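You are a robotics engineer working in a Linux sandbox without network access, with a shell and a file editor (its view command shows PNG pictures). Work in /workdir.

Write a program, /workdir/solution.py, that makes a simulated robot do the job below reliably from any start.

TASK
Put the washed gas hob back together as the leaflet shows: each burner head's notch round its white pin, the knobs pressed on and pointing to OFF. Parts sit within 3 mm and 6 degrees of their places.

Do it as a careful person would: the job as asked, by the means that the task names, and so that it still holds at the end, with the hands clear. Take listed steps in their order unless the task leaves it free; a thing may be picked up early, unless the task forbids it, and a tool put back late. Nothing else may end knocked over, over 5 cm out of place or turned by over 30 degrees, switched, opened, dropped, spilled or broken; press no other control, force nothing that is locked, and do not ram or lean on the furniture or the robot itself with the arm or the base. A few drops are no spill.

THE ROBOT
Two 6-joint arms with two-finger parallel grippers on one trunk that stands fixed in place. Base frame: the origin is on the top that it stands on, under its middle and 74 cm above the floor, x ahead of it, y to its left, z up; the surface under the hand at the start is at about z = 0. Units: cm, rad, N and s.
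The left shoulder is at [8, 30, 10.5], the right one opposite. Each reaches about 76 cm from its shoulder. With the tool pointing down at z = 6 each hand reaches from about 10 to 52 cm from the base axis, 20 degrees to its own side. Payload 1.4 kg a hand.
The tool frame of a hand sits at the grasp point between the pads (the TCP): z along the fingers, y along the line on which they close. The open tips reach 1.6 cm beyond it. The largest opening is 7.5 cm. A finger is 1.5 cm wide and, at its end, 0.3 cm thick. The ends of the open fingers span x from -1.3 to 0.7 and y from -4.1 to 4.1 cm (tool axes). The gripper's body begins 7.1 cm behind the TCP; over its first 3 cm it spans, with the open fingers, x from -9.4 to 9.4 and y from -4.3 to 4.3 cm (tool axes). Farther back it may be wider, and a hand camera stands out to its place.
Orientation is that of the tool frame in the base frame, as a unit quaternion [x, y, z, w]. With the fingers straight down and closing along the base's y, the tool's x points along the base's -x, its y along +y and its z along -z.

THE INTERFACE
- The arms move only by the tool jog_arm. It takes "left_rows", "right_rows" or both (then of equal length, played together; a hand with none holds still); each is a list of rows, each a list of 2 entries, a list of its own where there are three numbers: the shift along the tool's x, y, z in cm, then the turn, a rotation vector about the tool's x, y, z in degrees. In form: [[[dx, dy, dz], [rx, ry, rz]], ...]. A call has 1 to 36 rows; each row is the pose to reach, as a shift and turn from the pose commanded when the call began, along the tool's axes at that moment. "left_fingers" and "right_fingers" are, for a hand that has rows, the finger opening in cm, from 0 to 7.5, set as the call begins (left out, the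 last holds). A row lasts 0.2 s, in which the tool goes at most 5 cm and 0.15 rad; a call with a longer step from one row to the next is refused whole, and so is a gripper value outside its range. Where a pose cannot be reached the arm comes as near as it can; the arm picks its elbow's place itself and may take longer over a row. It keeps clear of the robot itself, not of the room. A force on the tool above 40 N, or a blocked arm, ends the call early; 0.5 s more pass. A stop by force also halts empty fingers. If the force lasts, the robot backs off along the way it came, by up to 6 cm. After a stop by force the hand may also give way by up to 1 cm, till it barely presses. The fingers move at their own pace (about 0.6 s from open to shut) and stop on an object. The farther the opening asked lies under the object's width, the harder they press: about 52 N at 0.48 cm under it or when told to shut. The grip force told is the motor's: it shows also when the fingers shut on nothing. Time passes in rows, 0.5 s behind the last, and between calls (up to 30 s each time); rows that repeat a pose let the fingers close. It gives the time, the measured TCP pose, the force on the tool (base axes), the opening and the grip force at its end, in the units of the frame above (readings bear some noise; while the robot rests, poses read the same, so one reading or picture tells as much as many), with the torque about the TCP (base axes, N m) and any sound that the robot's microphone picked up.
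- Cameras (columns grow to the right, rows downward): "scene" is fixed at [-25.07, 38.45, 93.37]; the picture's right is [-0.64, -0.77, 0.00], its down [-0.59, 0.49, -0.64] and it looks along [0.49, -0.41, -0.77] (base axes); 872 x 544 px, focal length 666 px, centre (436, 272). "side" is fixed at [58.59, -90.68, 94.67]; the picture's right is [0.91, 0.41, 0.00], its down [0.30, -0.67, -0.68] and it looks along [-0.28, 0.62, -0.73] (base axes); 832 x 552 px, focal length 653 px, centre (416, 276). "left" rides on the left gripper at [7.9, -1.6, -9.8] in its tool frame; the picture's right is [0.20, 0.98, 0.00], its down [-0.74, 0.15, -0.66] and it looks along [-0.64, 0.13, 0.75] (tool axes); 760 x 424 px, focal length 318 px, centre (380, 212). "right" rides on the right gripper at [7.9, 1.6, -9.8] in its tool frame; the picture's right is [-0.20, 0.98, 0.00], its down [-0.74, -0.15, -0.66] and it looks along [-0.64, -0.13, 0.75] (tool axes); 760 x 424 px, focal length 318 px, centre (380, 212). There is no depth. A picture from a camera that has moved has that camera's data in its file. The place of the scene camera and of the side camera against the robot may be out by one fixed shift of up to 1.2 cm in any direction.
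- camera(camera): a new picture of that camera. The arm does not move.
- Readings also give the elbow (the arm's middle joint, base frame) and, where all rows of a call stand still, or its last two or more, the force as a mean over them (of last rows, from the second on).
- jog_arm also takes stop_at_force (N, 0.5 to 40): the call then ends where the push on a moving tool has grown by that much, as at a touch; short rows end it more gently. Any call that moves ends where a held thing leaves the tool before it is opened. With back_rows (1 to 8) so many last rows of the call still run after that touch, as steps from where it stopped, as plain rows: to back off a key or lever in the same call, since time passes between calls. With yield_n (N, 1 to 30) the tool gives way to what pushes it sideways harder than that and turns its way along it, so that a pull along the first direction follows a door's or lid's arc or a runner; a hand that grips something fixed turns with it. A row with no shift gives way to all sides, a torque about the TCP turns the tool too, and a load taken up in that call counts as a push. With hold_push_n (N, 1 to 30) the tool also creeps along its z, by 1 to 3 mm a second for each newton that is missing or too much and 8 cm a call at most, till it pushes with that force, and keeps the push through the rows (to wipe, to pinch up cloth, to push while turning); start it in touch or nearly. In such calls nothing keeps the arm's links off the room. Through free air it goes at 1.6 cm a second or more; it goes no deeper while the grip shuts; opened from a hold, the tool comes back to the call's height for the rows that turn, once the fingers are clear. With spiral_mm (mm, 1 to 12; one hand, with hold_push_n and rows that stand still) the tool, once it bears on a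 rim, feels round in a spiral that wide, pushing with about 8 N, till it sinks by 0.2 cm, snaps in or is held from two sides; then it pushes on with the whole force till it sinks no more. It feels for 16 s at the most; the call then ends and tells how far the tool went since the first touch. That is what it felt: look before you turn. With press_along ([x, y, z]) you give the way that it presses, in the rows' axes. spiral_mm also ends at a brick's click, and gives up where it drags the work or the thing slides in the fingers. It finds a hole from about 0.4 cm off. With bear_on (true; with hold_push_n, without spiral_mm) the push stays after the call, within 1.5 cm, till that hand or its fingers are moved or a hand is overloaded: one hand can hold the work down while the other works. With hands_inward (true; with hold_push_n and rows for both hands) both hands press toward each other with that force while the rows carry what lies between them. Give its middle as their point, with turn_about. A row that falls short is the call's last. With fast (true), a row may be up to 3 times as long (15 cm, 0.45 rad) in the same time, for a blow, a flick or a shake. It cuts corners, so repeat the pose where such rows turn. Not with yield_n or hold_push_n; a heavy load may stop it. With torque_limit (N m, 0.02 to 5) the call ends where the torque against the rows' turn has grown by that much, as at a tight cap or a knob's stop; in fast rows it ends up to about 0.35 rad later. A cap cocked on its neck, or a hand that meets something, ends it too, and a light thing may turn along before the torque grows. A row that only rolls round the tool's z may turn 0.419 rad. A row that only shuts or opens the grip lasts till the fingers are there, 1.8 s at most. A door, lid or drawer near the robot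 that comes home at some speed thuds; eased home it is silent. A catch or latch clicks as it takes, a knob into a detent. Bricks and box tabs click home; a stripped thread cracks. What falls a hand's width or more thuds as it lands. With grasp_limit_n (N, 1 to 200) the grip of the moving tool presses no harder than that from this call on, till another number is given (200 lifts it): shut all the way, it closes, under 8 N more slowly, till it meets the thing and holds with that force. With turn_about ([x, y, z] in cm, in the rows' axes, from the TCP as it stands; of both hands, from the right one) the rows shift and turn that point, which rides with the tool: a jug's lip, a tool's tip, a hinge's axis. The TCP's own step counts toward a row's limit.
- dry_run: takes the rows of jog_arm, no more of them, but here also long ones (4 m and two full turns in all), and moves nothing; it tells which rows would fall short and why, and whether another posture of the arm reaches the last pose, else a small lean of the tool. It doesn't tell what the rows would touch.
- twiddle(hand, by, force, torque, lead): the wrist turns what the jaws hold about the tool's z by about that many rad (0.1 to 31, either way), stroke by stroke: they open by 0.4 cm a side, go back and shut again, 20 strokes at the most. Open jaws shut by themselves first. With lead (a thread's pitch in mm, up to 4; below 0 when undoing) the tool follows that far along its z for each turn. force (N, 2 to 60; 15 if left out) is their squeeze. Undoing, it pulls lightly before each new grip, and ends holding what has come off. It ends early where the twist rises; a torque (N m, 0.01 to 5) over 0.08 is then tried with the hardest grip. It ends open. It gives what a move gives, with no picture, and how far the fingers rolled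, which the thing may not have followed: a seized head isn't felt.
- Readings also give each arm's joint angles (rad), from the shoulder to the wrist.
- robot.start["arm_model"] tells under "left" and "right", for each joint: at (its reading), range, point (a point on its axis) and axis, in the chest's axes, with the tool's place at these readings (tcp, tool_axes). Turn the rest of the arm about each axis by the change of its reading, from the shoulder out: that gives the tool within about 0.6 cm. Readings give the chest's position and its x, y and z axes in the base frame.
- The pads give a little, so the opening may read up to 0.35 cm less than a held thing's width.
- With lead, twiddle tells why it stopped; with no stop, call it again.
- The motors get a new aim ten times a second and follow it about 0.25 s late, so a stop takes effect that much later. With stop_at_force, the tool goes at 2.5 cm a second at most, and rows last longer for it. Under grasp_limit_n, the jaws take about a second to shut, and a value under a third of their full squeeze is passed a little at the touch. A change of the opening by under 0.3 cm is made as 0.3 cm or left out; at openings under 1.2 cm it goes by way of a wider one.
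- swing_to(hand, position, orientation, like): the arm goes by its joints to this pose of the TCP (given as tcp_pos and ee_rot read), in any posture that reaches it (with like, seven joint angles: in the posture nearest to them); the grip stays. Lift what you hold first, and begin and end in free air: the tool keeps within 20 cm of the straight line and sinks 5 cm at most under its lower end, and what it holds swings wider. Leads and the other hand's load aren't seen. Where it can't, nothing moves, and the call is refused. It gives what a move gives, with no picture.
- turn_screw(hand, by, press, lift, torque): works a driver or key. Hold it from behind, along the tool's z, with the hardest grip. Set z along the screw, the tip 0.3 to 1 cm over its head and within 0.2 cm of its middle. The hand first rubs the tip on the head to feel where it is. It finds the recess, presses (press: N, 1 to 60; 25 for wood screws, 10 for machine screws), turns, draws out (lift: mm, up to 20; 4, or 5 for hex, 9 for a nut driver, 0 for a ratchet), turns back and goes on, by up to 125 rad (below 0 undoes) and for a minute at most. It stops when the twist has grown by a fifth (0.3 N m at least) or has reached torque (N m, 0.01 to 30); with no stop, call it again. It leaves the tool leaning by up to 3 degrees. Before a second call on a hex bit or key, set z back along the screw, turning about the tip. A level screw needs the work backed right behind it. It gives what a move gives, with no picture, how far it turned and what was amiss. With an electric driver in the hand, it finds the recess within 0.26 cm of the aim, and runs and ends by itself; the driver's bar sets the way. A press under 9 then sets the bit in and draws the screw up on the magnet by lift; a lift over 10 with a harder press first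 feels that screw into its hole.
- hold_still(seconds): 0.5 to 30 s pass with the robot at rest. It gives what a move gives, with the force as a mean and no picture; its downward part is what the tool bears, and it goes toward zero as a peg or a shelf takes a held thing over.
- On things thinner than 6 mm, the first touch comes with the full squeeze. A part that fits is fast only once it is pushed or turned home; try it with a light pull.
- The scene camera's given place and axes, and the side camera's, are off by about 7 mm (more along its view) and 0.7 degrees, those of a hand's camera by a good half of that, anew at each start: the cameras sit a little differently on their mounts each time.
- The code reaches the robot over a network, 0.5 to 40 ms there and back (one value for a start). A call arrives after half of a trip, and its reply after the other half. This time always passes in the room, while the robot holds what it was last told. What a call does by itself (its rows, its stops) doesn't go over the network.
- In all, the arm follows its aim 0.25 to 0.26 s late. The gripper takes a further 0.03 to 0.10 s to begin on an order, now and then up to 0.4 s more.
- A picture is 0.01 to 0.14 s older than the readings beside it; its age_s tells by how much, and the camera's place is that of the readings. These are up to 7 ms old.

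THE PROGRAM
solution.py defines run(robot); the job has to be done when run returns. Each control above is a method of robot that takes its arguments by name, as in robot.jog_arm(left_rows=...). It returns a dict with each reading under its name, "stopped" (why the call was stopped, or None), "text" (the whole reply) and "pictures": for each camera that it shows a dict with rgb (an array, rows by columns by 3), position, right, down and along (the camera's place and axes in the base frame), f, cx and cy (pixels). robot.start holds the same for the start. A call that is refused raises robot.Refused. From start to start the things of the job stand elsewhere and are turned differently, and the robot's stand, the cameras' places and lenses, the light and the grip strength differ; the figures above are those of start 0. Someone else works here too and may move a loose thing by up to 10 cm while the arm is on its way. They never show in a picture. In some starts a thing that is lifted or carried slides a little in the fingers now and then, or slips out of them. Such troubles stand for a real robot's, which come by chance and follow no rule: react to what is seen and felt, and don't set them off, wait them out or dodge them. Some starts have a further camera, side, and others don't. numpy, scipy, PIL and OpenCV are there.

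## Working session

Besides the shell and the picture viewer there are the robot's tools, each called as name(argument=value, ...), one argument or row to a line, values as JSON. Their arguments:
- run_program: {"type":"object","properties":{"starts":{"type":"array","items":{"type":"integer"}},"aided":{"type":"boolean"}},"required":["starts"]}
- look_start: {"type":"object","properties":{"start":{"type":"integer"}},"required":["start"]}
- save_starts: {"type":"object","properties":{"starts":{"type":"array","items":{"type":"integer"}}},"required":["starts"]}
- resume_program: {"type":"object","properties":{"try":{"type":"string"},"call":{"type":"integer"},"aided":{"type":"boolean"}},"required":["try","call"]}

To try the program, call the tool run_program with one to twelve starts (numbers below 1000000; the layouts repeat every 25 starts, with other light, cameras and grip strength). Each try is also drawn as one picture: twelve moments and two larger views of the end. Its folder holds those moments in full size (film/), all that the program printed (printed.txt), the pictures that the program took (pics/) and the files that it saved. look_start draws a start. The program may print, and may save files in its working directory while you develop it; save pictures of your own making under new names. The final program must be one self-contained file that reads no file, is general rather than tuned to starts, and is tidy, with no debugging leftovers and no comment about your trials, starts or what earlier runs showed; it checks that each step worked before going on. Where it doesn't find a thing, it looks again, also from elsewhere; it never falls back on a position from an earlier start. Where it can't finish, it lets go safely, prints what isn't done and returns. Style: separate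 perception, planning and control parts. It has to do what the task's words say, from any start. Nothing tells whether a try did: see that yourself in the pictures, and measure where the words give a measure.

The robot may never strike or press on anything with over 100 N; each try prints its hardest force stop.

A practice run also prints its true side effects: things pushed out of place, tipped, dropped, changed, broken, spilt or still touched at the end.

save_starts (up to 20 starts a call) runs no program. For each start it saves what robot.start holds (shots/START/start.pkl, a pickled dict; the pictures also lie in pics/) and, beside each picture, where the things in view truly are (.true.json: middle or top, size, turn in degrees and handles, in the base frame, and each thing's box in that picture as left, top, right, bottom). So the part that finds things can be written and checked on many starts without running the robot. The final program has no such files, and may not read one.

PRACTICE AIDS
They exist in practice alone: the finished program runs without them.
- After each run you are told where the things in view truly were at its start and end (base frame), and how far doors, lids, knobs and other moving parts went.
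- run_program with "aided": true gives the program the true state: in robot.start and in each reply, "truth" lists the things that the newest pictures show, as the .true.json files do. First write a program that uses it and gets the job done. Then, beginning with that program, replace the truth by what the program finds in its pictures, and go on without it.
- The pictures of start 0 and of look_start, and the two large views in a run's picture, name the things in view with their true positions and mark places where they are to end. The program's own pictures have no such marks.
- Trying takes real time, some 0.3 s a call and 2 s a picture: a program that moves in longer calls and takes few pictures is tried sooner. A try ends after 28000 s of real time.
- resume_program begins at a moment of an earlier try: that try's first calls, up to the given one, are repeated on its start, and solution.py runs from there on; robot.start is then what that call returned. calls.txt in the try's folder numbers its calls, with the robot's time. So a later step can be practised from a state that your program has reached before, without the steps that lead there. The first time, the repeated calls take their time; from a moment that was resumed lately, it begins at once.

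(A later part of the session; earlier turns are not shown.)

View /tmp/a.png

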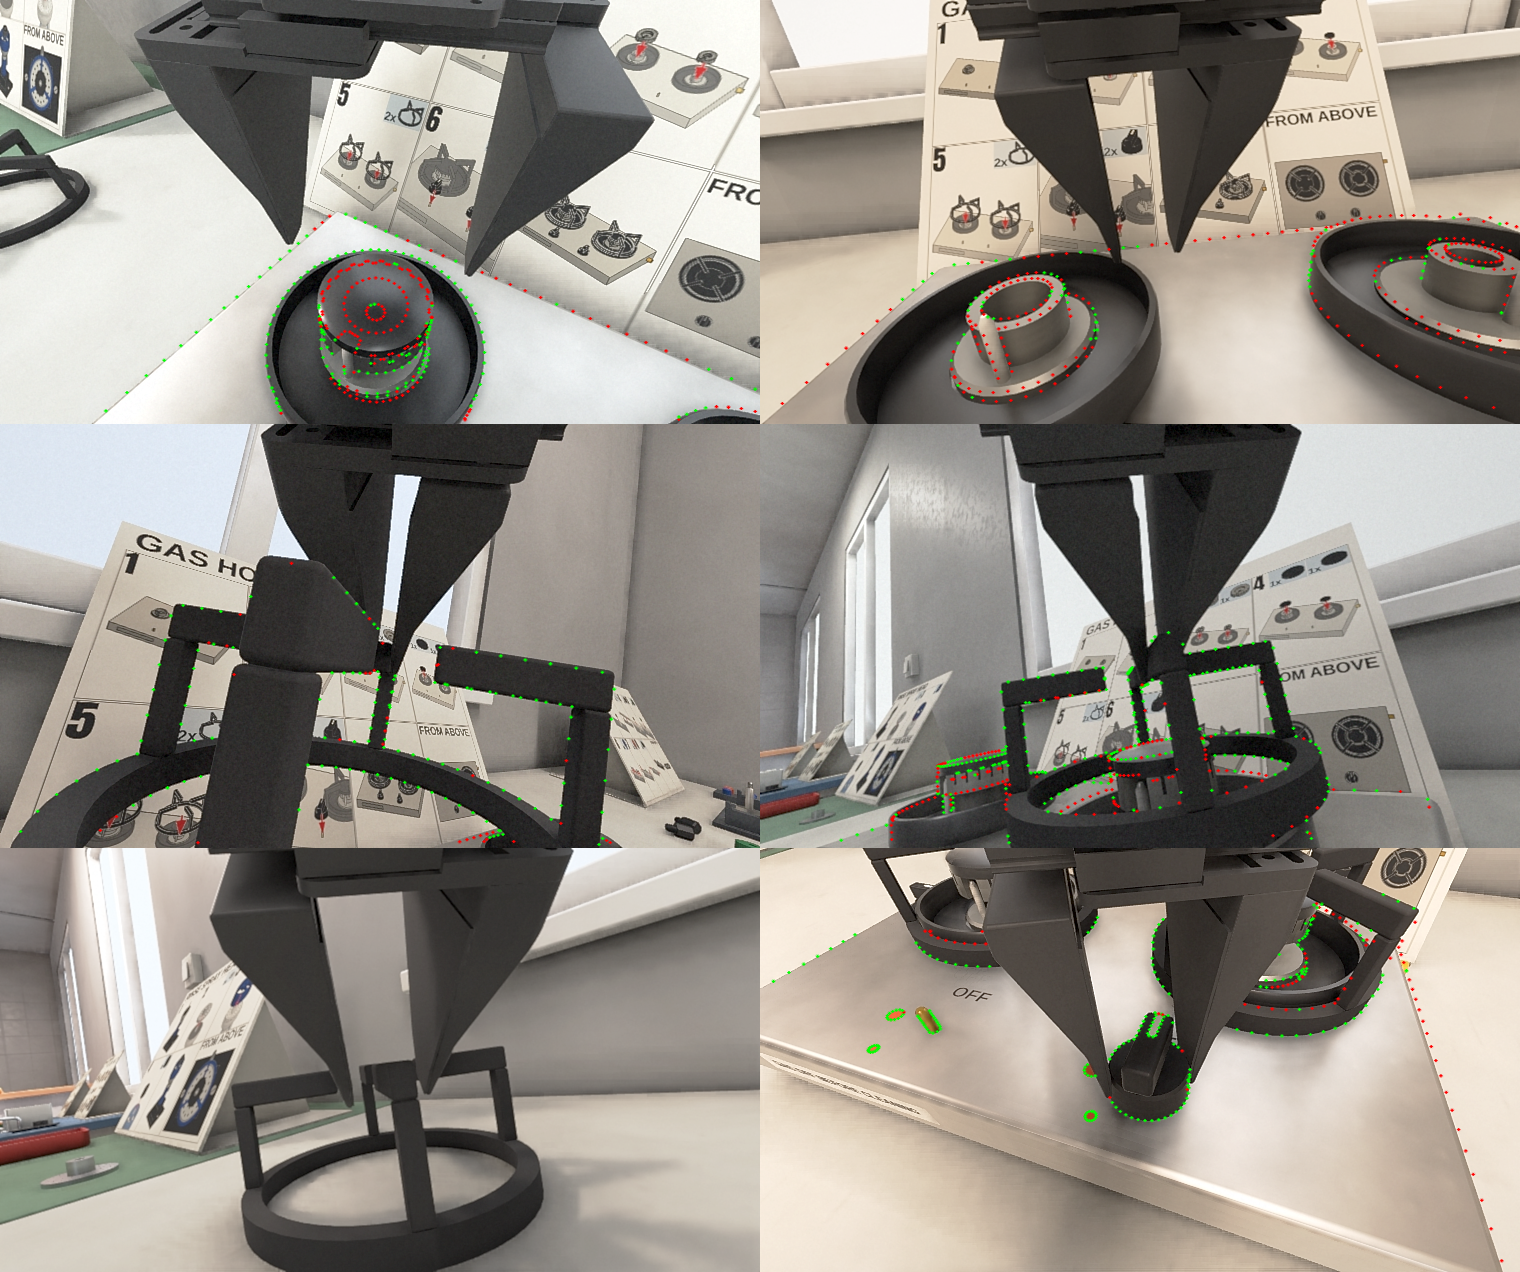

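```bash
cd /workdir/dev; ls; wc -l p*_*.py; cat p1_geom.py p2_models.py
```

```text
an1.py
an2.py
an3.py
an4.py
bak
build.py
bundle.py
c1.py
c1b.py
c2.py
d1.py
d2.py
d3.py
dbg.py
dims.pkl
dims2.pkl
dims2a.pkl
dv.py
e1.py
ed.py
ex1.py
ex2.py
ex3.py
f1.py
finger.pkl
g1.py
g2.py
g3.py
gf.py
gm.py
h1.py
h2.py
hobs.pkl
k1.py
k2.py
k3.py
k4.py
k5.py
k6.py
kin.py
lib.py
m1.py
m2.py
mont.py
only.py
ov.py
p1_geom.py
p2_models.py
p3_fit.py
p4_kin.py
p5_map.py
p6_scene.py
p7_plan.py
p8_control.py
p9_job.py
rv.py
sc.pkl
sc.py
sc2.py
t1.py
tl2.py
tr
w1.py
x1.py
x2.py
x3.py
   227 p1_geom.py
   175 p2_models.py
   211 p3_fit.py
   120 p4_kin.py
   261 p5_map.py
   189 p6_scene.py
   356 p7_plan.py
   153 p8_control.py
   369 p9_job.py
  2061 total
import contextlib
import copy
import itertools

import cv2
import numpy as np
from scipy.linalg import block_diag
from scipy.spatial import ConvexHull
from scipy.spatial.transform import Rotation

# ======================================================================================
# Geometry: poses are 4x4 matrices, lengths are in cm
# ======================================================================================

UP = np.array([0.0, 0.0, 1.0])
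rad = np.radians


def pose(position=(0, 0, 0), rotation=None):
    T = np.eye(4)
    T[:3, 3] = position
    if rotation is not None:
        T[:3, :3] = rotation
    return T


def turn(vector):
    return cv2.Rodrigues(np.asarray(vector, float))[0]


def turn_vector(R):
    return Rotation.from_matrix(R[:3, :3]).as_rotvec()


def flat(x, y, z=0.0, yaw=0.0):
    """An upright pose."""
    return pose((x, y, z), turn((0, 0, yaw)))


def inv(T):
    return pose(-T[:3, :3].T @ T[:3, 3], T[:3, :3].T)


def apply(T, points):
    return np.asarray(points, float) @ T[:3, :3].T + T[:3, 3]


def shifted(T, shift):
    return pose(T[:3, 3] + shift, T[:3, :3])


def yaw_of(T):
    return np.arctan2(T[1, 0] - T[0, 1], T[0, 0] + T[1, 1])


def tilt_of(T):
    return np.arccos(np.clip(T[2, 2], -1, 1))


def wrap(angle, period=2 * np.pi):
    return (angle + period / 2) % period - period / 2


def norm(v):
    return np.linalg.norm(v, axis=-1)


def unit(v):
    return v / (norm(v)[..., None] + 1e-12)


def twist(T):
    return np.r_[T[:3, 3], turn_vector(T)]


def from_twist(v):
    return pose(v[:3], turn(v[3:]))


class Tube:
    """An upright cylinder, hollow if it has an inner radius."""

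    def __init__(self, radius, z0, z1, inner=0.0, at=(0.0, 0.0)):
        self.radius, self.z0, self.z1, self.inner, self.at = radius, z0, z1, inner, np.array(at, float)
        self.bounds = np.r_[self.at - radius, z0], np.r_[self.at + radius, z1]

    def entry(self, origin, rays, shrink):
        """Ray parameter at which each ray enters the solid (inf where it misses)."""
        o, d = origin[:2] - self.at, rays[:, :2]
        a, b = (d * d).sum(1) + 1e-12, d @ o

        def span(r):
            square = b * b - a * (o @ o - r * r)
            root = np.sqrt(np.maximum(square, 0))
            return (-b - root) / a, (-b + root) / a, square > 0

        dz = np.where(np.abs(rays[:, 2]) < 1e-9, 1e-9, rays[:, 2])
        ta, tb = (self.z0 + shrink - origin[2]) / dz, (self.z1 - shrink - origin[2]) / dz
        near, far, hit = span(self.radius - shrink)
        near = np.maximum(np.maximum(near, np.minimum(ta, tb)), 0)
        far = np.minimum(far, np.maximum(ta, tb))
        if self.inner:
            near_in, far_in, hit_in = span(self.inner + shrink)
            near = np.where(hit_in & (near >= near_in) & (near < far_in), far_in, near)
        return np.where(hit & (near < far), near, np.inf)

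    def distance(self, points):
        r, z = norm(points[..., :2] - self.at), points[..., 2]
        across = np.maximum(r - self.radius, self.inner - r) if self.inner else r - self.radius
        along = np.maximum(z - self.z1, self.z0 - z)
        return np.where((across > 0) & (along > 0), np.hypot(across, along), np.maximum(across, along))


class Rod:
    """Everything within a radius of a line segment."""

    def __init__(self, a, b, radius):
        self.a, self.span, self.radius = np.asarray(a, float), np.subtract(b, a), radius
        self.bounds = np.minimum(a, b) - radius, np.maximum(a, b) + radius

    def entry(self, origin, rays, shrink):
        """Where each ray passes closest to the rod's axis, if it goes through the rod."""
        squares, offset = (rays * rays).sum(1), self.a - origin

        def across(v):
            return v - rays * ((rays @ v) / squares)[:, None]

        a, b = across(offset), across(self.span)
        s = np.clip(-(a * b).sum(1) / ((b * b).sum(1) + 1e-9), 0, 1)[:, None]
        t = ((offset + s * self.span) * rays).sum(1) / squares
        return np.where((norm(a + s * b) < self.radius - shrink) & (t > 0), t, np.inf)

    def distance(self, points):
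        s = np.clip((points - self.a) @ self.span / (self.span @ self.span + 1e-9), 0, 1)
        return norm(points - self.a - s[..., None] * self.span) - self.radius


class Block:
    """The convex hull of some corners."""

    def __init__(self, corners):
        self.corners = np.asarray(corners, float)
        self.planes = np.unique(ConvexHull(self.corners).equations.round(5), axis=0)
        self.bounds = self.corners.min(0), self.corners.max(0)

    @classmethod
    def box(cls, xs, ys, zs, T=np.eye(4)):
        return cls(apply(T, [(x, y, z) for x in xs for y in ys for z in zs]))

    def entry(self, origin, rays, shrink):
        rate = rays @ self.planes[:, :3].T
        rate = np.where(np.abs(rate) < 1e-9, 1e-9, rate)
        t = -(self.planes[:, :3] @ origin + self.planes[:, 3] + shrink) / rate
        near = np.maximum(np.where(rate < 0, t, -np.inf).max(1), 0)
        far = np.where(rate > 0, t, np.inf).min(1)
        return np.where(near < far, near, np.inf)

    def distance(self, points):
        return (points @ self.planes[:, :3].T + self.planes[:, 3]).max(-1)


class Shape:
    """A rigid thing: the solids it is made of and samples of the edges that show in a picture.

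    Each sample has a point, a tangent, a direction towards its brighter side (or zero) and a tag.
    """

    def __init__(self, solids=(), dark=False):
        self.dark = dark
        self.solids, self.limbs, self.tags = list(solids), [], []
        self.samples = np.zeros((0, 10))

    def _tag(self, tag):
        if tag not in self.tags:
            self.tags.append(tag)
        return self.tags.index(tag)

    def numbers(self, tags):
        return [i for i, tag in enumerate(self.tags) if tag in tags]

    def _add(self, points, tangents, bright, tag):
        rows = np.c_[points, tangents, bright, np.full(len(points), self._tag(tag))]
        self.samples = np.r_[self.samples, rows]

    def circle(self, radius, z, count, at=(0, 0), bright=0, tag="outline", gap=0.0):
        """bright: +1 if brighter outside, -1 if inside; gap: half the angle left out round +x."""
        a = gap + (np.arange(count) + 0.5) / count * 2 * (np.pi - gap)
        out = np.c_[np.cos(a), np.sin(a), 0 * a]
        self._add(radius * out + (*at, z), np.cross(UP, out), bright * out, tag)

    def line(self, a, b, count, bright=(0, 0, 0), tag="outline", T=np.eye(4)):
        a, b = apply(T, [a, b])
        s = (np.arange(count)[:, None] + 0.5) / count
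        self._add(a + s * (b - a), np.tile(unit(b - a), (count, 1)), np.tile(T[:3, :3] @ bright, (count, 1)), tag)

    def limb(self, radius, z0, z1, count, at=(0, 0), bright=0, tag="outline"):
        """The two lines along which an upright cylinder turns away from the viewer."""
        self.limbs.append((radius, z0, z1, count, np.array(at, float), bright, self._tag(tag)))

    def edges(self, eye):
        rows = [self.samples]
        for radius, z0, z1, count, at, bright, tag in self.limbs:
            d = eye[:2] - at
            z = z0 + (np.arange(count) + 0.5) / count * (z1 - z0)
            for sign in (-1, 1):
                a = np.arctan2(d[1], d[0]) + sign * np.arccos(min(1.0, radius / (norm(d) + 1e-9)))
                out = np.array([np.cos(a), np.sin(a), 0])
                row = np.tile(np.r_[at + radius * out[:2], 0, UP, bright * out, tag], (count, 1))
                row[:, 2] = z
                rows.append(row)
        return np.concatenate(rows)

    def entry(self, T, origin, rays, shrink=0.03):
        origin, rays = apply(inv(T), origin), rays @ T[:3, :3]
        return np.min([solid.entry(origin, rays, shrink) for solid in self.solids], axis=0)

    def distance(self, T, points):
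        """From each point to the shape; beyond a hand's width it is only a lower bound."""
        points = apply(inv(T), points)
        low, high = np.min([s.bounds[0] for s in self.solids], 0), np.max([s.bounds[1] for s in self.solids], 0)
        distance = np.maximum(low - points, points - high).max(-1)
        near = distance < 9
        if near.any():
            distance[near] = np.min([solid.distance(points[near]) for solid in self.solids], axis=0)
        return distance


# ======================================================================================
# What the things look like
# ======================================================================================
# The hob's frame lies in the middle of its top, x towards the back (where OFF is), y to the left.
# A part's frame lies under its middle; x is a head's notch, a knob's mark or a support's prong.

HOB_TOP = 5.0
HOB_HALF = (12.35, 18.85)
BURNERS = {"large": (3.59, 9.5), "small": (3.59, -9.5)}
SPINDLES = [(-8.715, 6.0), (-8.715, -6.0)]
DOTS = [(x + dx, y + dy, r) for x, y in SPINDLES for dx, dy, r in ((0.21, 2.87, 0.42), (-2.135, 1.93, 0.236))]
WALL_AT = 35.6
FLANGE, FLANGE_TOP = 3.05, 0.44
CUP_TOP = 2.33
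SPINDLE_TOP = 1.4
HEAD_BOTTOM, HEAD_TOP = 1.17, 2.57
CAP_BOTTOM, CAP_RIM = 0.66, 1.31
KNOB_BASE, KNOB_TOP = 1.28, 2.91
FINGER_TIP = 1.27
FINGER_LEVELS = [(FINGER_TIP, -0.52, 0.66, 0, 0.26), (-1.425, -2.62, 0.68, 0, 0.745), (-5.3, -6.49, 0.7, 0.36, 2.353)]


def hob_shape():
    shape, (hx, hy), z = Shape(), HOB_HALF, -0.16
    shape.solids.append(Block.box((-hx, hx), (-hy, hy), (-HOB_TOP, z)))
    for s in (1, -1):
        shape.line((s * hx, 0.5 - hy, z), (s * hx, hy - 0.5, z), 36, tag="rounded")
        shape.line((0.5 - hx, s * hy, z), (hx - 0.5, s * hy, z), 24, tag="rounded")
    for at, outer, inner, pin in ((BURNERS["large"], 1.944, 1.43, 2.48), (BURNERS["small"], 1.345, 0.827, 1.88)):
        pin = (at[0] - pin, at[1])
        shape.solids += [Tube(FLANGE, 0, FLANGE_TOP, at=at), Tube(outer, 0, CUP_TOP, inner, at), Tube(0.246, 0, 2.9, at=pin)]
        shape.circle(FLANGE, 0, 36, at, tag="flange")
        shape.circle(FLANGE, FLANGE_TOP, 36, at, tag="flange")
        shape.circle(outer, CUP_TOP, 28, at, tag="cup")
        shape.circle(inner, CUP_TOP, 28, at, bright=1, tag="cup")
        shape.limb(outer, FLANGE_TOP, CUP_TOP, 5, at, tag="cup")
        shape.limb(0.246, FLANGE_TOP, 2.8, 6, pin, tag="pin")
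    for at in SPINDLES:
        shape.solids.append(Tube(0.29, 0, SPINDLE_TOP - 0.12, at=at))
        shape.limb(0.29, 0.1, SPINDLE_TOP - 0.2, 7, at, 1, "spindle")
        shape.circle(0.29, 0, 8, at, 1, "spindle")
    for x, y, radius in DOTS:
        shape.circle(radius, 0.01, 14, (x, y), 1, "dot")
    return shape


def ring_shape():
    shape = Shape(dark=True)
    shape.solids += [Tube(5.82, 0, 1.73, 5.6), Tube(5.91, 0, 0.07, 3.11)]
    for radius, z, count in ((5.91, 0, 64), (5.82, 1.73, 64), (3.11, 0.035, 56)):
        shape.circle(radius, z, count)
    shape.limb(5.87, 0.2, 1.6, 3)
    return shape


def support_shape():
    shape = Shape(dark=True)
    inner, outer, hoop, post, end, tip, half, under, top = 6.154, 6.9, 1.185, 6.19, 6.88, 2.045, 0.367, 5.04, 6.13
    shape.solids.append(Tube(outer, 0.03, hoop, inner))
    for radius in (inner, outer):
        for z in (0.03, hoop):
            shape.circle(radius, z, 56)
    for k in range(4):
        T = flat(0, 0, 0, k * np.pi / 2)
        shape.solids += [Block.box((tip, end), (-half, half), (under, top), T),
                         Block.box((post, end), (-half, half), (0.03, top), T)]
        for y in (-half, half):
            for a, b, count in (((tip, top), (end, top), 7), ((tip, under), (post, under), 6), ((tip, under), (tip, top), 1),
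                                ((end, hoop), (end, top), 6), ((post, hoop), (post, under), 6)):
                shape.line((a[0], y, a[1]), (b[0], y, b[1]), count, tag="prong", T=T)
        for x, z in ((tip, under), (tip, top), (end, top)):
            shape.line((x, -half, z), (x, half, z), 1, tag="prong", T=T)
    return shape


def knob_shape():
    shape = Shape(dark=True)
    length, half, ridge, mark = 1.615, 0.565, 2.79, (0.174, 1.469, 0.164)
    shape.solids += [Tube(1.79, 0, 0.2), Tube(1.69, 0, KNOB_BASE),
                     Block.box((-length, length), (-half, half), (KNOB_BASE, ridge))]
    shape.circle(1.79, 0, 40)
    shape.circle(1.69, KNOB_BASE, 40)
    shape.limb(1.71, 0.1, KNOB_BASE, 4)
    for s in (1, -1):
        shape.line((0.2 - length, s * half, ridge), (length - 0.2, s * half, ridge), 10, tag="bar")
        shape.line((s * length, 0.15 - half, ridge), (s * length, half - 0.15, ridge), 3, tag="bar")
        for y in (0.445, -0.445):
            shape.line((s * 1.635, y, 1.9), (s * 1.635, y, ridge), 4, tag="bar")
        shape.line((mark[0], s * mark[2], KNOB_TOP), (mark[1], s * mark[2], KNOB_TOP), 6, (0, -s, 0), "mark")
        shape.line((mark[s < 0], -mark[2], KNOB_TOP), (mark[s < 0], mark[2], KNOB_TOP), 2, (s, 0, 0), "mark")
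    return shape


def cap_shape(radius, spigot):
    shape = Shape(dark=True)
    shape.solids += [Tube(radius, CAP_BOTTOM, CAP_RIM), Tube(spigot, 0, CAP_BOTTOM)]
    shape.circle(radius, CAP_BOTTOM, 56)
    shape.circle(radius, CAP_RIM, 56, tag="rim")
    shape.limb(radius, CAP_BOTTOM, CAP_RIM, 2)
    return shape


def head_shape(radius, recess, spigot, notch, first_slot):
    shape, floor = Shape(), 1.66
    shape.slots = np.linspace(first_slot, 2 * np.pi - first_slot, 19)
    shape.solids += [Tube(radius, HEAD_BOTTOM, HEAD_TOP, recess), Tube(radius, HEAD_BOTTOM, floor),
                     Tube(spigot, 0, HEAD_BOTTOM)]
    shape.circle(radius, HEAD_BOTTOM, 40, gap=notch)
    shape.limb(radius, HEAD_BOTTOM, HEAD_TOP, 4)
    shape.circle(recess, HEAD_TOP, 28, tag="recess")
    shape.circle(0.487, 1.8, 14, bright=1, tag="dot")
    for a in (shape.slots[1:] + shape.slots[:-1]) / 2:
        shape.line((radius, -0.15, HEAD_TOP), (radius, 0.15, HEAD_TOP), 2, T=flat(0, 0, 0, a))
    for s in (1, -1):
        for a in shape.slots:
            T = flat(0, 0, 0, a)
            shape.line((radius - 0.3, s * 0.08, HEAD_TOP), (radius - 0.05, s * 0.08, HEAD_TOP), 1, (0, s, 0), "slot", T)
            shape.line((radius, s * 0.08, HEAD_TOP - 0.55), (radius, s * 0.08, HEAD_TOP - 0.2), 1, (0, s, 0), "slot", T)
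        shape.line((radius - 0.85, 0, HEAD_TOP), (radius - 0.05, 0, HEAD_TOP), 4, tag="notch", T=flat(0, 0, 0, s * notch))
    shape.line((radius - 0.9, -0.3, HEAD_TOP), (radius - 0.9, 0.3, HEAD_TOP), 4, tag="notch")
    return shape


def finger_shape(sign):
    """One finger of a shut gripper, in the tool's frame."""
    shape = Shape(dark=True)
    levels = [np.array([(x, sign * y, z) for x in (back, front) for y in (inner, outer)])
              for z, back, front, inner, outer in FINGER_LEVELS]
    for lower, upper in zip(levels, levels[1:]):
        shape.solids.append(Block(np.r_[lower, upper]))
        for a, b in zip(lower, upper):
            shape.line(a, b, 12)
    for i, j in ((0, 1), (2, 3), (0, 2), (1, 3)):
        shape.line(levels[0][i], levels[0][j], 2)
    shape.solids.append(Block.box((-8, 0.85), (sign * 0.2, sign * 2.5), (-9, -5.2)))
    return shape


class Kind:
    """A kind of thing. `period` is the turn after which it is the same again (0 if it is round).

    `circles` are what it is first spotted by: (radius, z of the near half, z of the far half, bright side).
    `face` is a circle (radius, z) on its top, where its colour is read.
    """

    def __init__(self, name, shape, height, period, weight, circles, face):
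        self.name, self.family, self.shape, self.weight = name, name.split()[-1], shape, weight
        self.radius, self.height, self.period, self.circles, self.face = circles[0][0], height, period, circles, face


def head_kind(size, weight, radius, recess, *details):
    return Kind(size + " burner head", head_shape(radius, recess, *details), HEAD_TOP, 2 * np.pi, weight,
                [(radius, HEAD_BOTTOM, HEAD_TOP, 1), (recess, HEAD_TOP, HEAD_TOP, 1)], (recess + 0.4, HEAD_TOP))


def cap_kind(size, weight, radius, spigot):
    return Kind(size + " burner cap", cap_shape(radius, spigot), 1.5, 0, weight,
                [(radius, CAP_BOTTOM - 0.2, CAP_RIM, 1)], (radius - 0.6, CAP_RIM))


FINGERS = {sign: finger_shape(sign) for sign in (1, -1)}
PALM = Shape([Block.box((-9, 0.8), (-6.5, 6.5), (-12, -6.5))])
MAST = Shape([Tube(5.0, 0, 5), Rod((0, 0, 5), (-1, 0, 10), 3.6), Rod((-1, 0, 8), (-16, 0, 57), 2.2),
              Rod((-16, 0, 57), (-15, 0, 70), 2.4), Rod((-13, -4, 69), (-13, 4, 69), 4.8)])
HOB = Kind("hob", hob_shape(), CUP_TOP, 2 * np.pi, 0, [(FLANGE, 0, FLANGE_TOP, 1)], (2.5, FLANGE_TOP))
RING = Kind("spill ring", ring_shape(), 1.8, 0, 1.3, [(5.9, 0, 1.7, 1), (3.11, 0.05, 0.05, -1)], (4.5, 0.1))
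SUPPORT = Kind("pan support", support_shape(), 6.15, np.pi / 2, 5.9, [(6.9, 0, 1.18, 1), (6.15, 1.18, 0, -1)], (6.5, 0.6))
KNOB = Kind("knob", knob_shape(), KNOB_TOP, 2 * np.pi, 0.3, [(1.75, 0, KNOB_BASE, 1)], (1.2, KNOB_BASE))
HEADS = {"large": head_kind("large", 1.3, 2.9, 1.638, 1.35, rad(11.9), rad(28.9)),
         "small": head_kind("small", 0.7, 2.3, 1.035, 0.75, rad(17.25), rad(33.7))}
CAPS = {"large": cap_kind("large", 1.8, 2.9, 1.5), "small": cap_kind("small", 1.15, 2.3, 0.9)}
ROUND_TAGS, TURNED_TAGS = ("outline", "rim", "recess", "dot"), ("prong", "bar", "mark", "slot", "notch")
KINDS = [RING, *HEADS.values(), *CAPS.values(), SUPPORT, KNOB]
```

```bash
cd /workdir/dev; cat p3_fit.py p4_kin.py
```

```text
# ======================================================================================
# Perception: fitting shapes to pictures
# ======================================================================================

SHARP = 11  # pixels to the cm from which fine details, such as a head's notch and slots, can be told apart


class View:
    """One picture. Poses called `seen` are in its camera's frame (right, down, along)."""

    def __init__(self, picture):
        self.owner, self.wobble = None, np.r_[[0.02] * 3, [rad(0.03)] * 3]
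        self.rgb = np.asarray(picture["rgb"], np.float32)
        self.grey = 0.5 * (self.rgb[..., 1] + self.rgb[..., 2])
        self.f = float(picture["f"])
        self.centre = np.array([picture["cx"], picture["cy"]], float) - 0.5
        axes = np.c_[picture["right"], picture["down"], picture["along"]]
        self.told = pose(picture["position"], Rotation.from_matrix(axes).as_matrix())
        self.size = np.array(self.grey.shape[::-1])
        self.blockers = []

    def place(self, errors):
        """The camera's pose, given the errors of its owner."""
        return self.told @ from_twist(errors) if len(errors) else self.told

    def pinned(self, camera):
        """The same view, with its camera's pose taken as known."""
        view = View.__new__(View)
        view.__dict__.update(self.__dict__, owner=None, told=camera, wobble=np.full(6, 1e-4))
        return view

    def pixels(self, points):
        return self.f * points[..., :2] / np.maximum(points[..., 2:], 1e-3) + self.centre

    def rays(self, pixels):
        return np.c_[(pixels - self.centre) / self.f, np.ones(len(pixels))]

    def inside(self, pixels, margin=2):
        return np.all((pixels > margin) & (pixels < self.size - 1 - margin), axis=-1)

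    def read(self, pixels, image=None):
        grid = np.asarray(pixels, np.float32).reshape(len(pixels), -1, 2)
        image = self.grey if image is None else image
        values = cv2.remap(image, grid, None, cv2.INTER_LINEAR, borderMode=cv2.BORDER_REPLICATE)
        return values.reshape(pixels.shape[:-1] + image.shape[2:])

    def in_sight(self, points, others=()):
        """Which of these points are in the picture and hidden by nothing that is known."""
        clear = (points[:, 2] > 1) & self.inside(self.pixels(points))
        for shape, seen in list(self.blockers) + list(others):
            if clear.any():
                clear[clear] = shape.entry(seen, np.zeros(3), points[clear]) > 0.999
        return clear


class Edges:
    """The edge samples of a shape that a view should show.

    Of a dark shape only the outline counts, and from close by its "rim" too. From close by, a "rounded" edge
    counts only as an outline.
    """

    def __init__(self, view, shape, seen, others=(), tags=None):
        rows = shape.edges(inv(seen)[:3, 3])
        index = np.arange(len(rows))
        if tags is not None:
            index = index[np.isin(rows[:, 9], shape.numbers(tags))]
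        points = apply(seen, rows[index, :3])
        index = index[shape.entry(seen, np.zeros(3), points) > 0.999]
        self.view, self.shape = view, shape
        self._take(rows, index, seen)
        if len(index):
            covered = [np.isfinite(shape.entry(seen, np.zeros(3), view.rays(self.at + s * self.normal), 0.0))
                       for s in (-2.0, 2.0)]
            outward = covered[0].astype(int) - covered[1]
            sharp = view.f >= SHARP * apply(seen, self.points)[:, 2]
            if shape.dark:
                sign = np.where(self.sign == 0, outward, self.sign)
                rows[index, 6:9] = (sign * self.turned)[:, None] * np.cross(rows[index, 3:6], self.sight)
                index = index[(sign != 0) | sharp & self.tagged("rim")]
            else:
                index = index[(outward != 0) | ~(sharp & self.tagged("rounded"))]
            self._take(rows, index, seen)
        self.total = len(index)
        points = apply(seen, self.points)
        clear = view.in_sight(points, others)
        for s in (-2.5, 2.5):
            beside = view.rays(self.at + s * self.normal) * points[:, 2:]
            clear &= view.in_sight(beside, others)
        self._take(rows, index[clear], seen)

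    def _take(self, rows, index, seen):
        self.index, self.points, self.tag = index, rows[index, :3], rows[index, 9].astype(int)
        tangents, bright = rows[index, 3:6], rows[index, 6:9]
        self.at = self.project(seen)
        along = unit(self.view.pixels(apply(seen, self.points + 0.01 * tangents)) - self.at)
        self.normal = np.c_[along[:, 1], -along[:, 0]]
        self.sight = unit(self.points - inv(seen)[:3, 3])

        def side(direction):
            moved = self.view.pixels(apply(seen, self.points + 0.01 * direction)) - self.at
            return np.sign((moved * self.normal).sum(1).round(6))

        self.sign, self.turned = side(bright), side(np.cross(tangents, self.sight))

    def tagged(self, *tags):
        return np.isin(self.tag, self.shape.numbers(tags))

    def project(self, seen):
        return self.view.pixels(apply(seen, self.points))

    def measure(self, reach):
        """Finds for each sample the likeliest edge within `reach` pixels along its normal."""
        count = len(self.at)
        self.found, self.strength = self.at.copy(), np.zeros(count)
        if not count:
            return self
        steps = np.arange(-reach - 1.5, reach + 1.6, 0.5)
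        tangent = np.c_[-self.normal[:, 1], self.normal[:, 0]]
        line = self.at[:, None] + steps[:, None] * self.normal[:, None]
        profile = sum(self.view.read(line + s * tangent[:, None]) for s in (-1.2, -0.4, 0.4, 1.2)) / 4
        low, high, steps = profile[:, :-4], profile[:, 4:], steps[2:-2]
        slope = (high - low + profile[:, 3:-1] - profile[:, 1:-3]) / 2
        level = (high + low).mean(1, keepdims=True) / 2 + 30
        slope = np.where(self.sign[:, None] == 0, np.abs(slope), slope * self.sign[:, None]) / level
        left, mid, right = slope[:, :-2], slope[:, 1:-1], slope[:, 2:]
        peak = (mid >= left) & (mid > right) & (mid > 0.02)
        merit = peak * np.sqrt(np.abs(mid)) * np.exp(-0.5 * (steps[1:-1] / reach) ** 2)
        row, best = np.arange(count), merit.argmax(1)
        a, b, c = left[row, best], mid[row, best], right[row, best]
        offset = steps[1:-1][best] + 0.25 * np.clip((a - c) / (a - 2 * b + c - 1e-9), -1, 1)
        self.found = self.at + offset[:, None] * self.normal
        self.strength = peak[row, best] * np.clip(b / 0.12, 0, 1)
        return self

    def misfit(self, seen):
        return ((self.project(seen) - self.found) * self.normal).sum(1)

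    def agreement(self, tolerance=1.0):
        """Per sample, from 0 to 1: how well an edge lies where it should."""
        error = ((self.at - self.found) * self.normal).sum(1)
        return self.strength * np.exp(-0.5 * (error / tolerance) ** 2)


class Target:
    """A shape in a view, whose pose there is a function of the unknowns of a fit."""

    def __init__(self, view, shape, seen, others=None, tags=None):
        self.view, self.shape, self.seen, self.tags = view, shape, seen, tags
        self.others = others or (lambda x: ())

    def edges(self, x):
        return Edges(self.view, self.shape, self.seen(x), self.others(x), self.tags)


class Fit:
    """Adjusts unknowns, each zero give or take its `spread`, till the targets' edges lie on the pictures'."""

    NOISE = 0.7

    def __init__(self, targets, spread, start=None, reaches=(6, 4, 3, 2, 2)):
        prior = np.diag(1 / np.asarray(spread, float) ** 2)
        x = np.zeros(len(prior)) if start is None else np.array(start, float)
        info = prior
        for reach in reaches:
            edges = [target.edges(x).measure(reach) for target in targets]
            for scale in (reach / 2, reach / 3, reach / 4):
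                info, pull = prior.copy(), prior @ x
                for target, e in zip(targets, edges):
                    error = e.misfit(target.seen(x))
                    slopes = np.array([e.misfit(target.seen(x + h)) - error for h in 1e-4 * np.eye(len(x))]) / 1e-4
                    weight = e.strength / (1 + (error / scale) ** 2) ** 2 / max(self.NOISE, reach / 3) ** 2
                    info += (slopes * weight) @ slopes.T
                    pull += (slopes * weight) @ error
                x = x - np.linalg.solve(info, pull)
        self.x, self.covariance = x, np.linalg.inv(info)
        self.edges = [target.edges(x).measure(2) for target in targets]
        agreement = np.concatenate([e.agreement() for e in self.edges])
        self.count = len(agreement)
        self.shown = self.count / max(1, sum(e.total for e in self.edges))
        self.score = agreement.sum() / (self.count + 3)

    def merit(self):
        return self.score - 0.002 * self.x @ self.x


def best_shift(edges, reach, slack=2.5):
    """The shift in the picture, of up to `reach` pixels, that lays the most samples on edges like theirs."""
    view, reach = edges[0].view, int(reach)
    at, normal, sign = (np.concatenate([getattr(e, name) for e in edges]) for name in ("at", "normal", "sign"))
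    smooth = cv2.GaussianBlur(view.grey, (0, 0), 1.0)
    level = cv2.blur(view.grey, (9, 9)) + 30
    gx, gy = (cv2.Sobel(smooth, cv2.CV_32F, *d, ksize=3) / (4 * level) for d in ((1, 0), (0, 1)))
    size = np.hypot(gx, gy) + 1e-6
    total = np.zeros((2 * reach + 1,) * 2, np.float32)
    heading = np.arctan2(normal[:, 1], normal[:, 0]) + np.pi * (sign < 0)
    sector = np.round(heading / (np.pi / 8)).astype(int) % np.where(sign == 0, 8, 16) + 16 * (sign == 0)
    spot = cv2.getStructuringElement(cv2.MORPH_ELLIPSE, (2 * int(slack) + 1,) * 2)
    for k in np.unique(sector):
        facing = (gx * np.cos(k * np.pi / 8) + gy * np.sin(k * np.pi / 8)) / size
        facing = np.abs(facing) if k >= 16 else np.maximum(facing, 0)
        layer = cv2.dilate((facing ** 8 * np.minimum(size / 0.12, 1)).astype(np.float32), spot)
        layer = np.pad(cv2.GaussianBlur(layer, (0, 0), slack / 2), reach)
        for u, v in np.round(at[sector == k]).astype(int):
            total += layer[v:v + 2 * reach + 1, u:u + 2 * reach + 1]
    v, u = np.mgrid[-reach:reach + 1, -reach:reach + 1]
    total *= 1 - 0.15 * (u * u + v * v) / reach ** 2
    best = total.argmax()
    return np.array([u.flat[best], v.flat[best]], float)


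# ======================================================================================
# The arms' kinematics
# ======================================================================================

DOWN = np.diag([-1.0, 1.0, -1.0])


def turns(axis, angles):
    """Rotation matrices about a coordinate axis, one for each angle."""
    angles = np.asarray(angles, float)
    i, j = (axis + 1) % 3, (axis + 2) % 3
    R = np.zeros(angles.shape + (3, 3))
    R[..., axis, axis] = 1
    R[..., i, i] = R[..., j, j] = np.cos(angles)
    R[..., j, i] = np.sin(angles)
    R[..., i, j] = -R[..., j, i]
    return R


def poses(positions, rotations):
    T = np.zeros(np.broadcast_shapes(positions.shape[:-1], rotations.shape[:-2]) + (4, 4))
    T[..., :3, :3], T[..., :3, 3], T[..., 3, 3] = rotations, positions, 1
    return T


def tool_axes(heading, lean):
    """The fingers point down and lean towards `heading`; the camera is on the other side."""
    return turns(2, heading) @ turns(1, -np.asarray(lean)) @ DOWN


class Arm:
    """Joints, in this order: azimuth, shoulder, elbow, wrist pitch, wrist yaw, roll. All methods take arrays."""

    SHOULDER, UPPER, FORE, WRIST, HAND = (2.0, 0, 10.5), (0, 0, 26.4), (24.5, 0, 6.0), (7.4, 0, 0), (4.4, 0, 16.63)
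    TOOL = np.array([[0.0, 0, 1], [0, 1, 0], [-1, 0, 0]])
    HAND_RODS = [((-2, 0, -12), (9, 0, -12.5), 3.6), ((-4, -4, -8.5), (-4, 4, -8.5), 4.5),
                 ((-2.5, 4, -5), (0, 3.9, 0), 2.2), ((-2.5, -4, -5), (0, -3.9, 0), 2.2)]
    STIFFNESS = np.array([8000, 8000, 8000, 1000, 1000, 1000])  # N cm per rad
    READINGS = [0, 1, 3, 4, 5, 6]
    ZERO = np.array([0, 0, np.pi / 2, 0, np.pi / 2, 0])

    def __init__(self, start, side):
        model = start["arm_model"][side]
        self.base = np.r_[np.add(model["point"][0], start["chest position"])[:2].round(1), 0]
        self.offsets = np.zeros(6)
        mirror = np.sign(model["axis"][0][2])
        self.signs = np.array([mirror, 1, 1, 1, -mirror, mirror])
        ends = (np.array(model["range"])[self.READINGS].T - self.ZERO) * self.signs
        self.low, self.high = ends.min(0), ends.max(0)

    def erring(self, errors):
        """The arm as it truly is, given the errors of its six joints and of its place."""
        arm = copy.copy(self)
        arm.offsets, arm.base = errors[:6], self.base + errors[6:]
        return arm

    def joints(self, reading):
        return (np.array(reading)[self.READINGS] - self.ZERO) * self.signs

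    def reading(self, q):
        return np.insert(q * self.signs + self.ZERO, 2, 0.0)

    def chain(self, q):
        """The tool's pose, the joints' places from shoulder to wrist, and the axes of the wrist's link."""
        q = np.asarray(q, float) + self.offsets
        R = turns(2, q[..., 0])
        places = [self.base + R @ self.SHOULDER]
        for i, link in ((1, self.UPPER), (2, self.FORE), (3, self.WRIST)):
            R = R @ turns(1, q[..., i])
            places.append(places[-1] + R @ link)
        axes = R @ turns(2, q[..., 4]) @ turns(0, q[..., 5]) @ self.TOOL
        return poses(places[-1] + axes @ self.HAND, axes), places, R

    def tool(self, q):
        return self.chain(q)[0]

    def effort(self, q, point, lift):
        """How far beyond q the joints must be sent for a point in the tool's frame to bear an upright force."""
        heights = (self.tool(q[..., None, :] + 1e-4 * np.eye(7, 6)) @ (*point, 1))[..., 2]
        return np.asarray(lift)[..., None] * (heights[..., :6] - heights[..., 6:]) / 1e-4 / self.STIFFNESS

    def bend(self, out, up):
        """Shoulder and elbow that put the forearm's end so far from the shoulder, and the stretch then left."""
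        upper, fore, span = self.UPPER[2], np.hypot(self.FORE[0], self.FORE[2]), np.hypot(out, up)
        bend = np.arccos(np.clip((span ** 2 - upper ** 2 - fore ** 2) / (2 * upper * fore), -1, 1))
        shoulder = np.arctan2(out, up) - np.arctan2(fore * np.sin(bend), upper + fore * np.cos(bend))
        return shoulder, bend - np.arctan2(self.FORE[0], self.FORE[2]), upper + fore - span

    def solve(self, T):
        """The joints for tool poses, and by how many cm the arm could still stretch (below 0: out of reach)."""
        wrist = T[..., :3, 3] - T[..., :3, :3] @ self.HAND - self.base
        azimuth = np.arctan2(wrist[..., 1], wrist[..., 0])
        local = turns(2, -azimuth) @ T[..., :3, :3] @ self.TOOL.T
        pitch = wrap(np.arctan2(-local[..., 2, 0], local[..., 0, 0]) - np.pi / 2) + np.pi / 2
        yaw = np.arcsin(np.clip(local[..., 1, 0], -1, 1))
        roll = np.arctan2(-local[..., 1, 2], local[..., 1, 1])
        shoulder, elbow, stretch = self.bend(norm(wrist[..., :2]) - self.WRIST[0] * np.cos(pitch) - self.SHOULDER[0],
                                             wrist[..., 2] + self.WRIST[0] * np.sin(pitch) - self.SHOULDER[2])
        return np.stack([azimuth, shoulder, elbow, pitch - shoulder - elbow, yaw, roll], -1) - self.offsets, stretch

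    def room(self, q):
        """How far the joints are from the nearest end of a range."""
        return np.minimum(q - self.low, self.high - q).min(-1)

    def links(self, q):
        """The arm down to the gripper's body, as rods: (one end, other end, radius)."""
        T, (shoulder, elbow, fore, wrist), axes = self.chain(q)
        bend = elbow + turns(2, q[..., 0]) @ turns(1, q[..., 1] + q[..., 2]) @ (3.0, 0, 5.0)
        palm = T[..., :3, 3] + T[..., :3, :3] @ (-4.4, 0, -11.5)
        return [(shoulder, elbow, 3.9), (elbow, bend, 5.0), (bend, fore, 3.9), (fore, wrist, 4.6),
                (wrist, wrist + axes @ (0, 0, 5.5), 3.9), (wrist, palm, 4.8)]

    def body(self, q, whole=True):
        """The arm as it hides things and stands in the way; if not whole, then only up to the elbow."""
        rods = [(self.base + 3 * UP, self.base + 9 * UP, 4.8)] + self.links(q)
        rods += [(*apply(self.tool(q), ends), radius) for *ends, radius in self.HAND_RODS]
        plate = Block.box((-3.9, 3.9), (-10.2, 10.2), (0, 0.6), pose(self.base))
        return Shape([plate] + [Rod(*rod) for rod in (rods if whole else rods[:2])])
```

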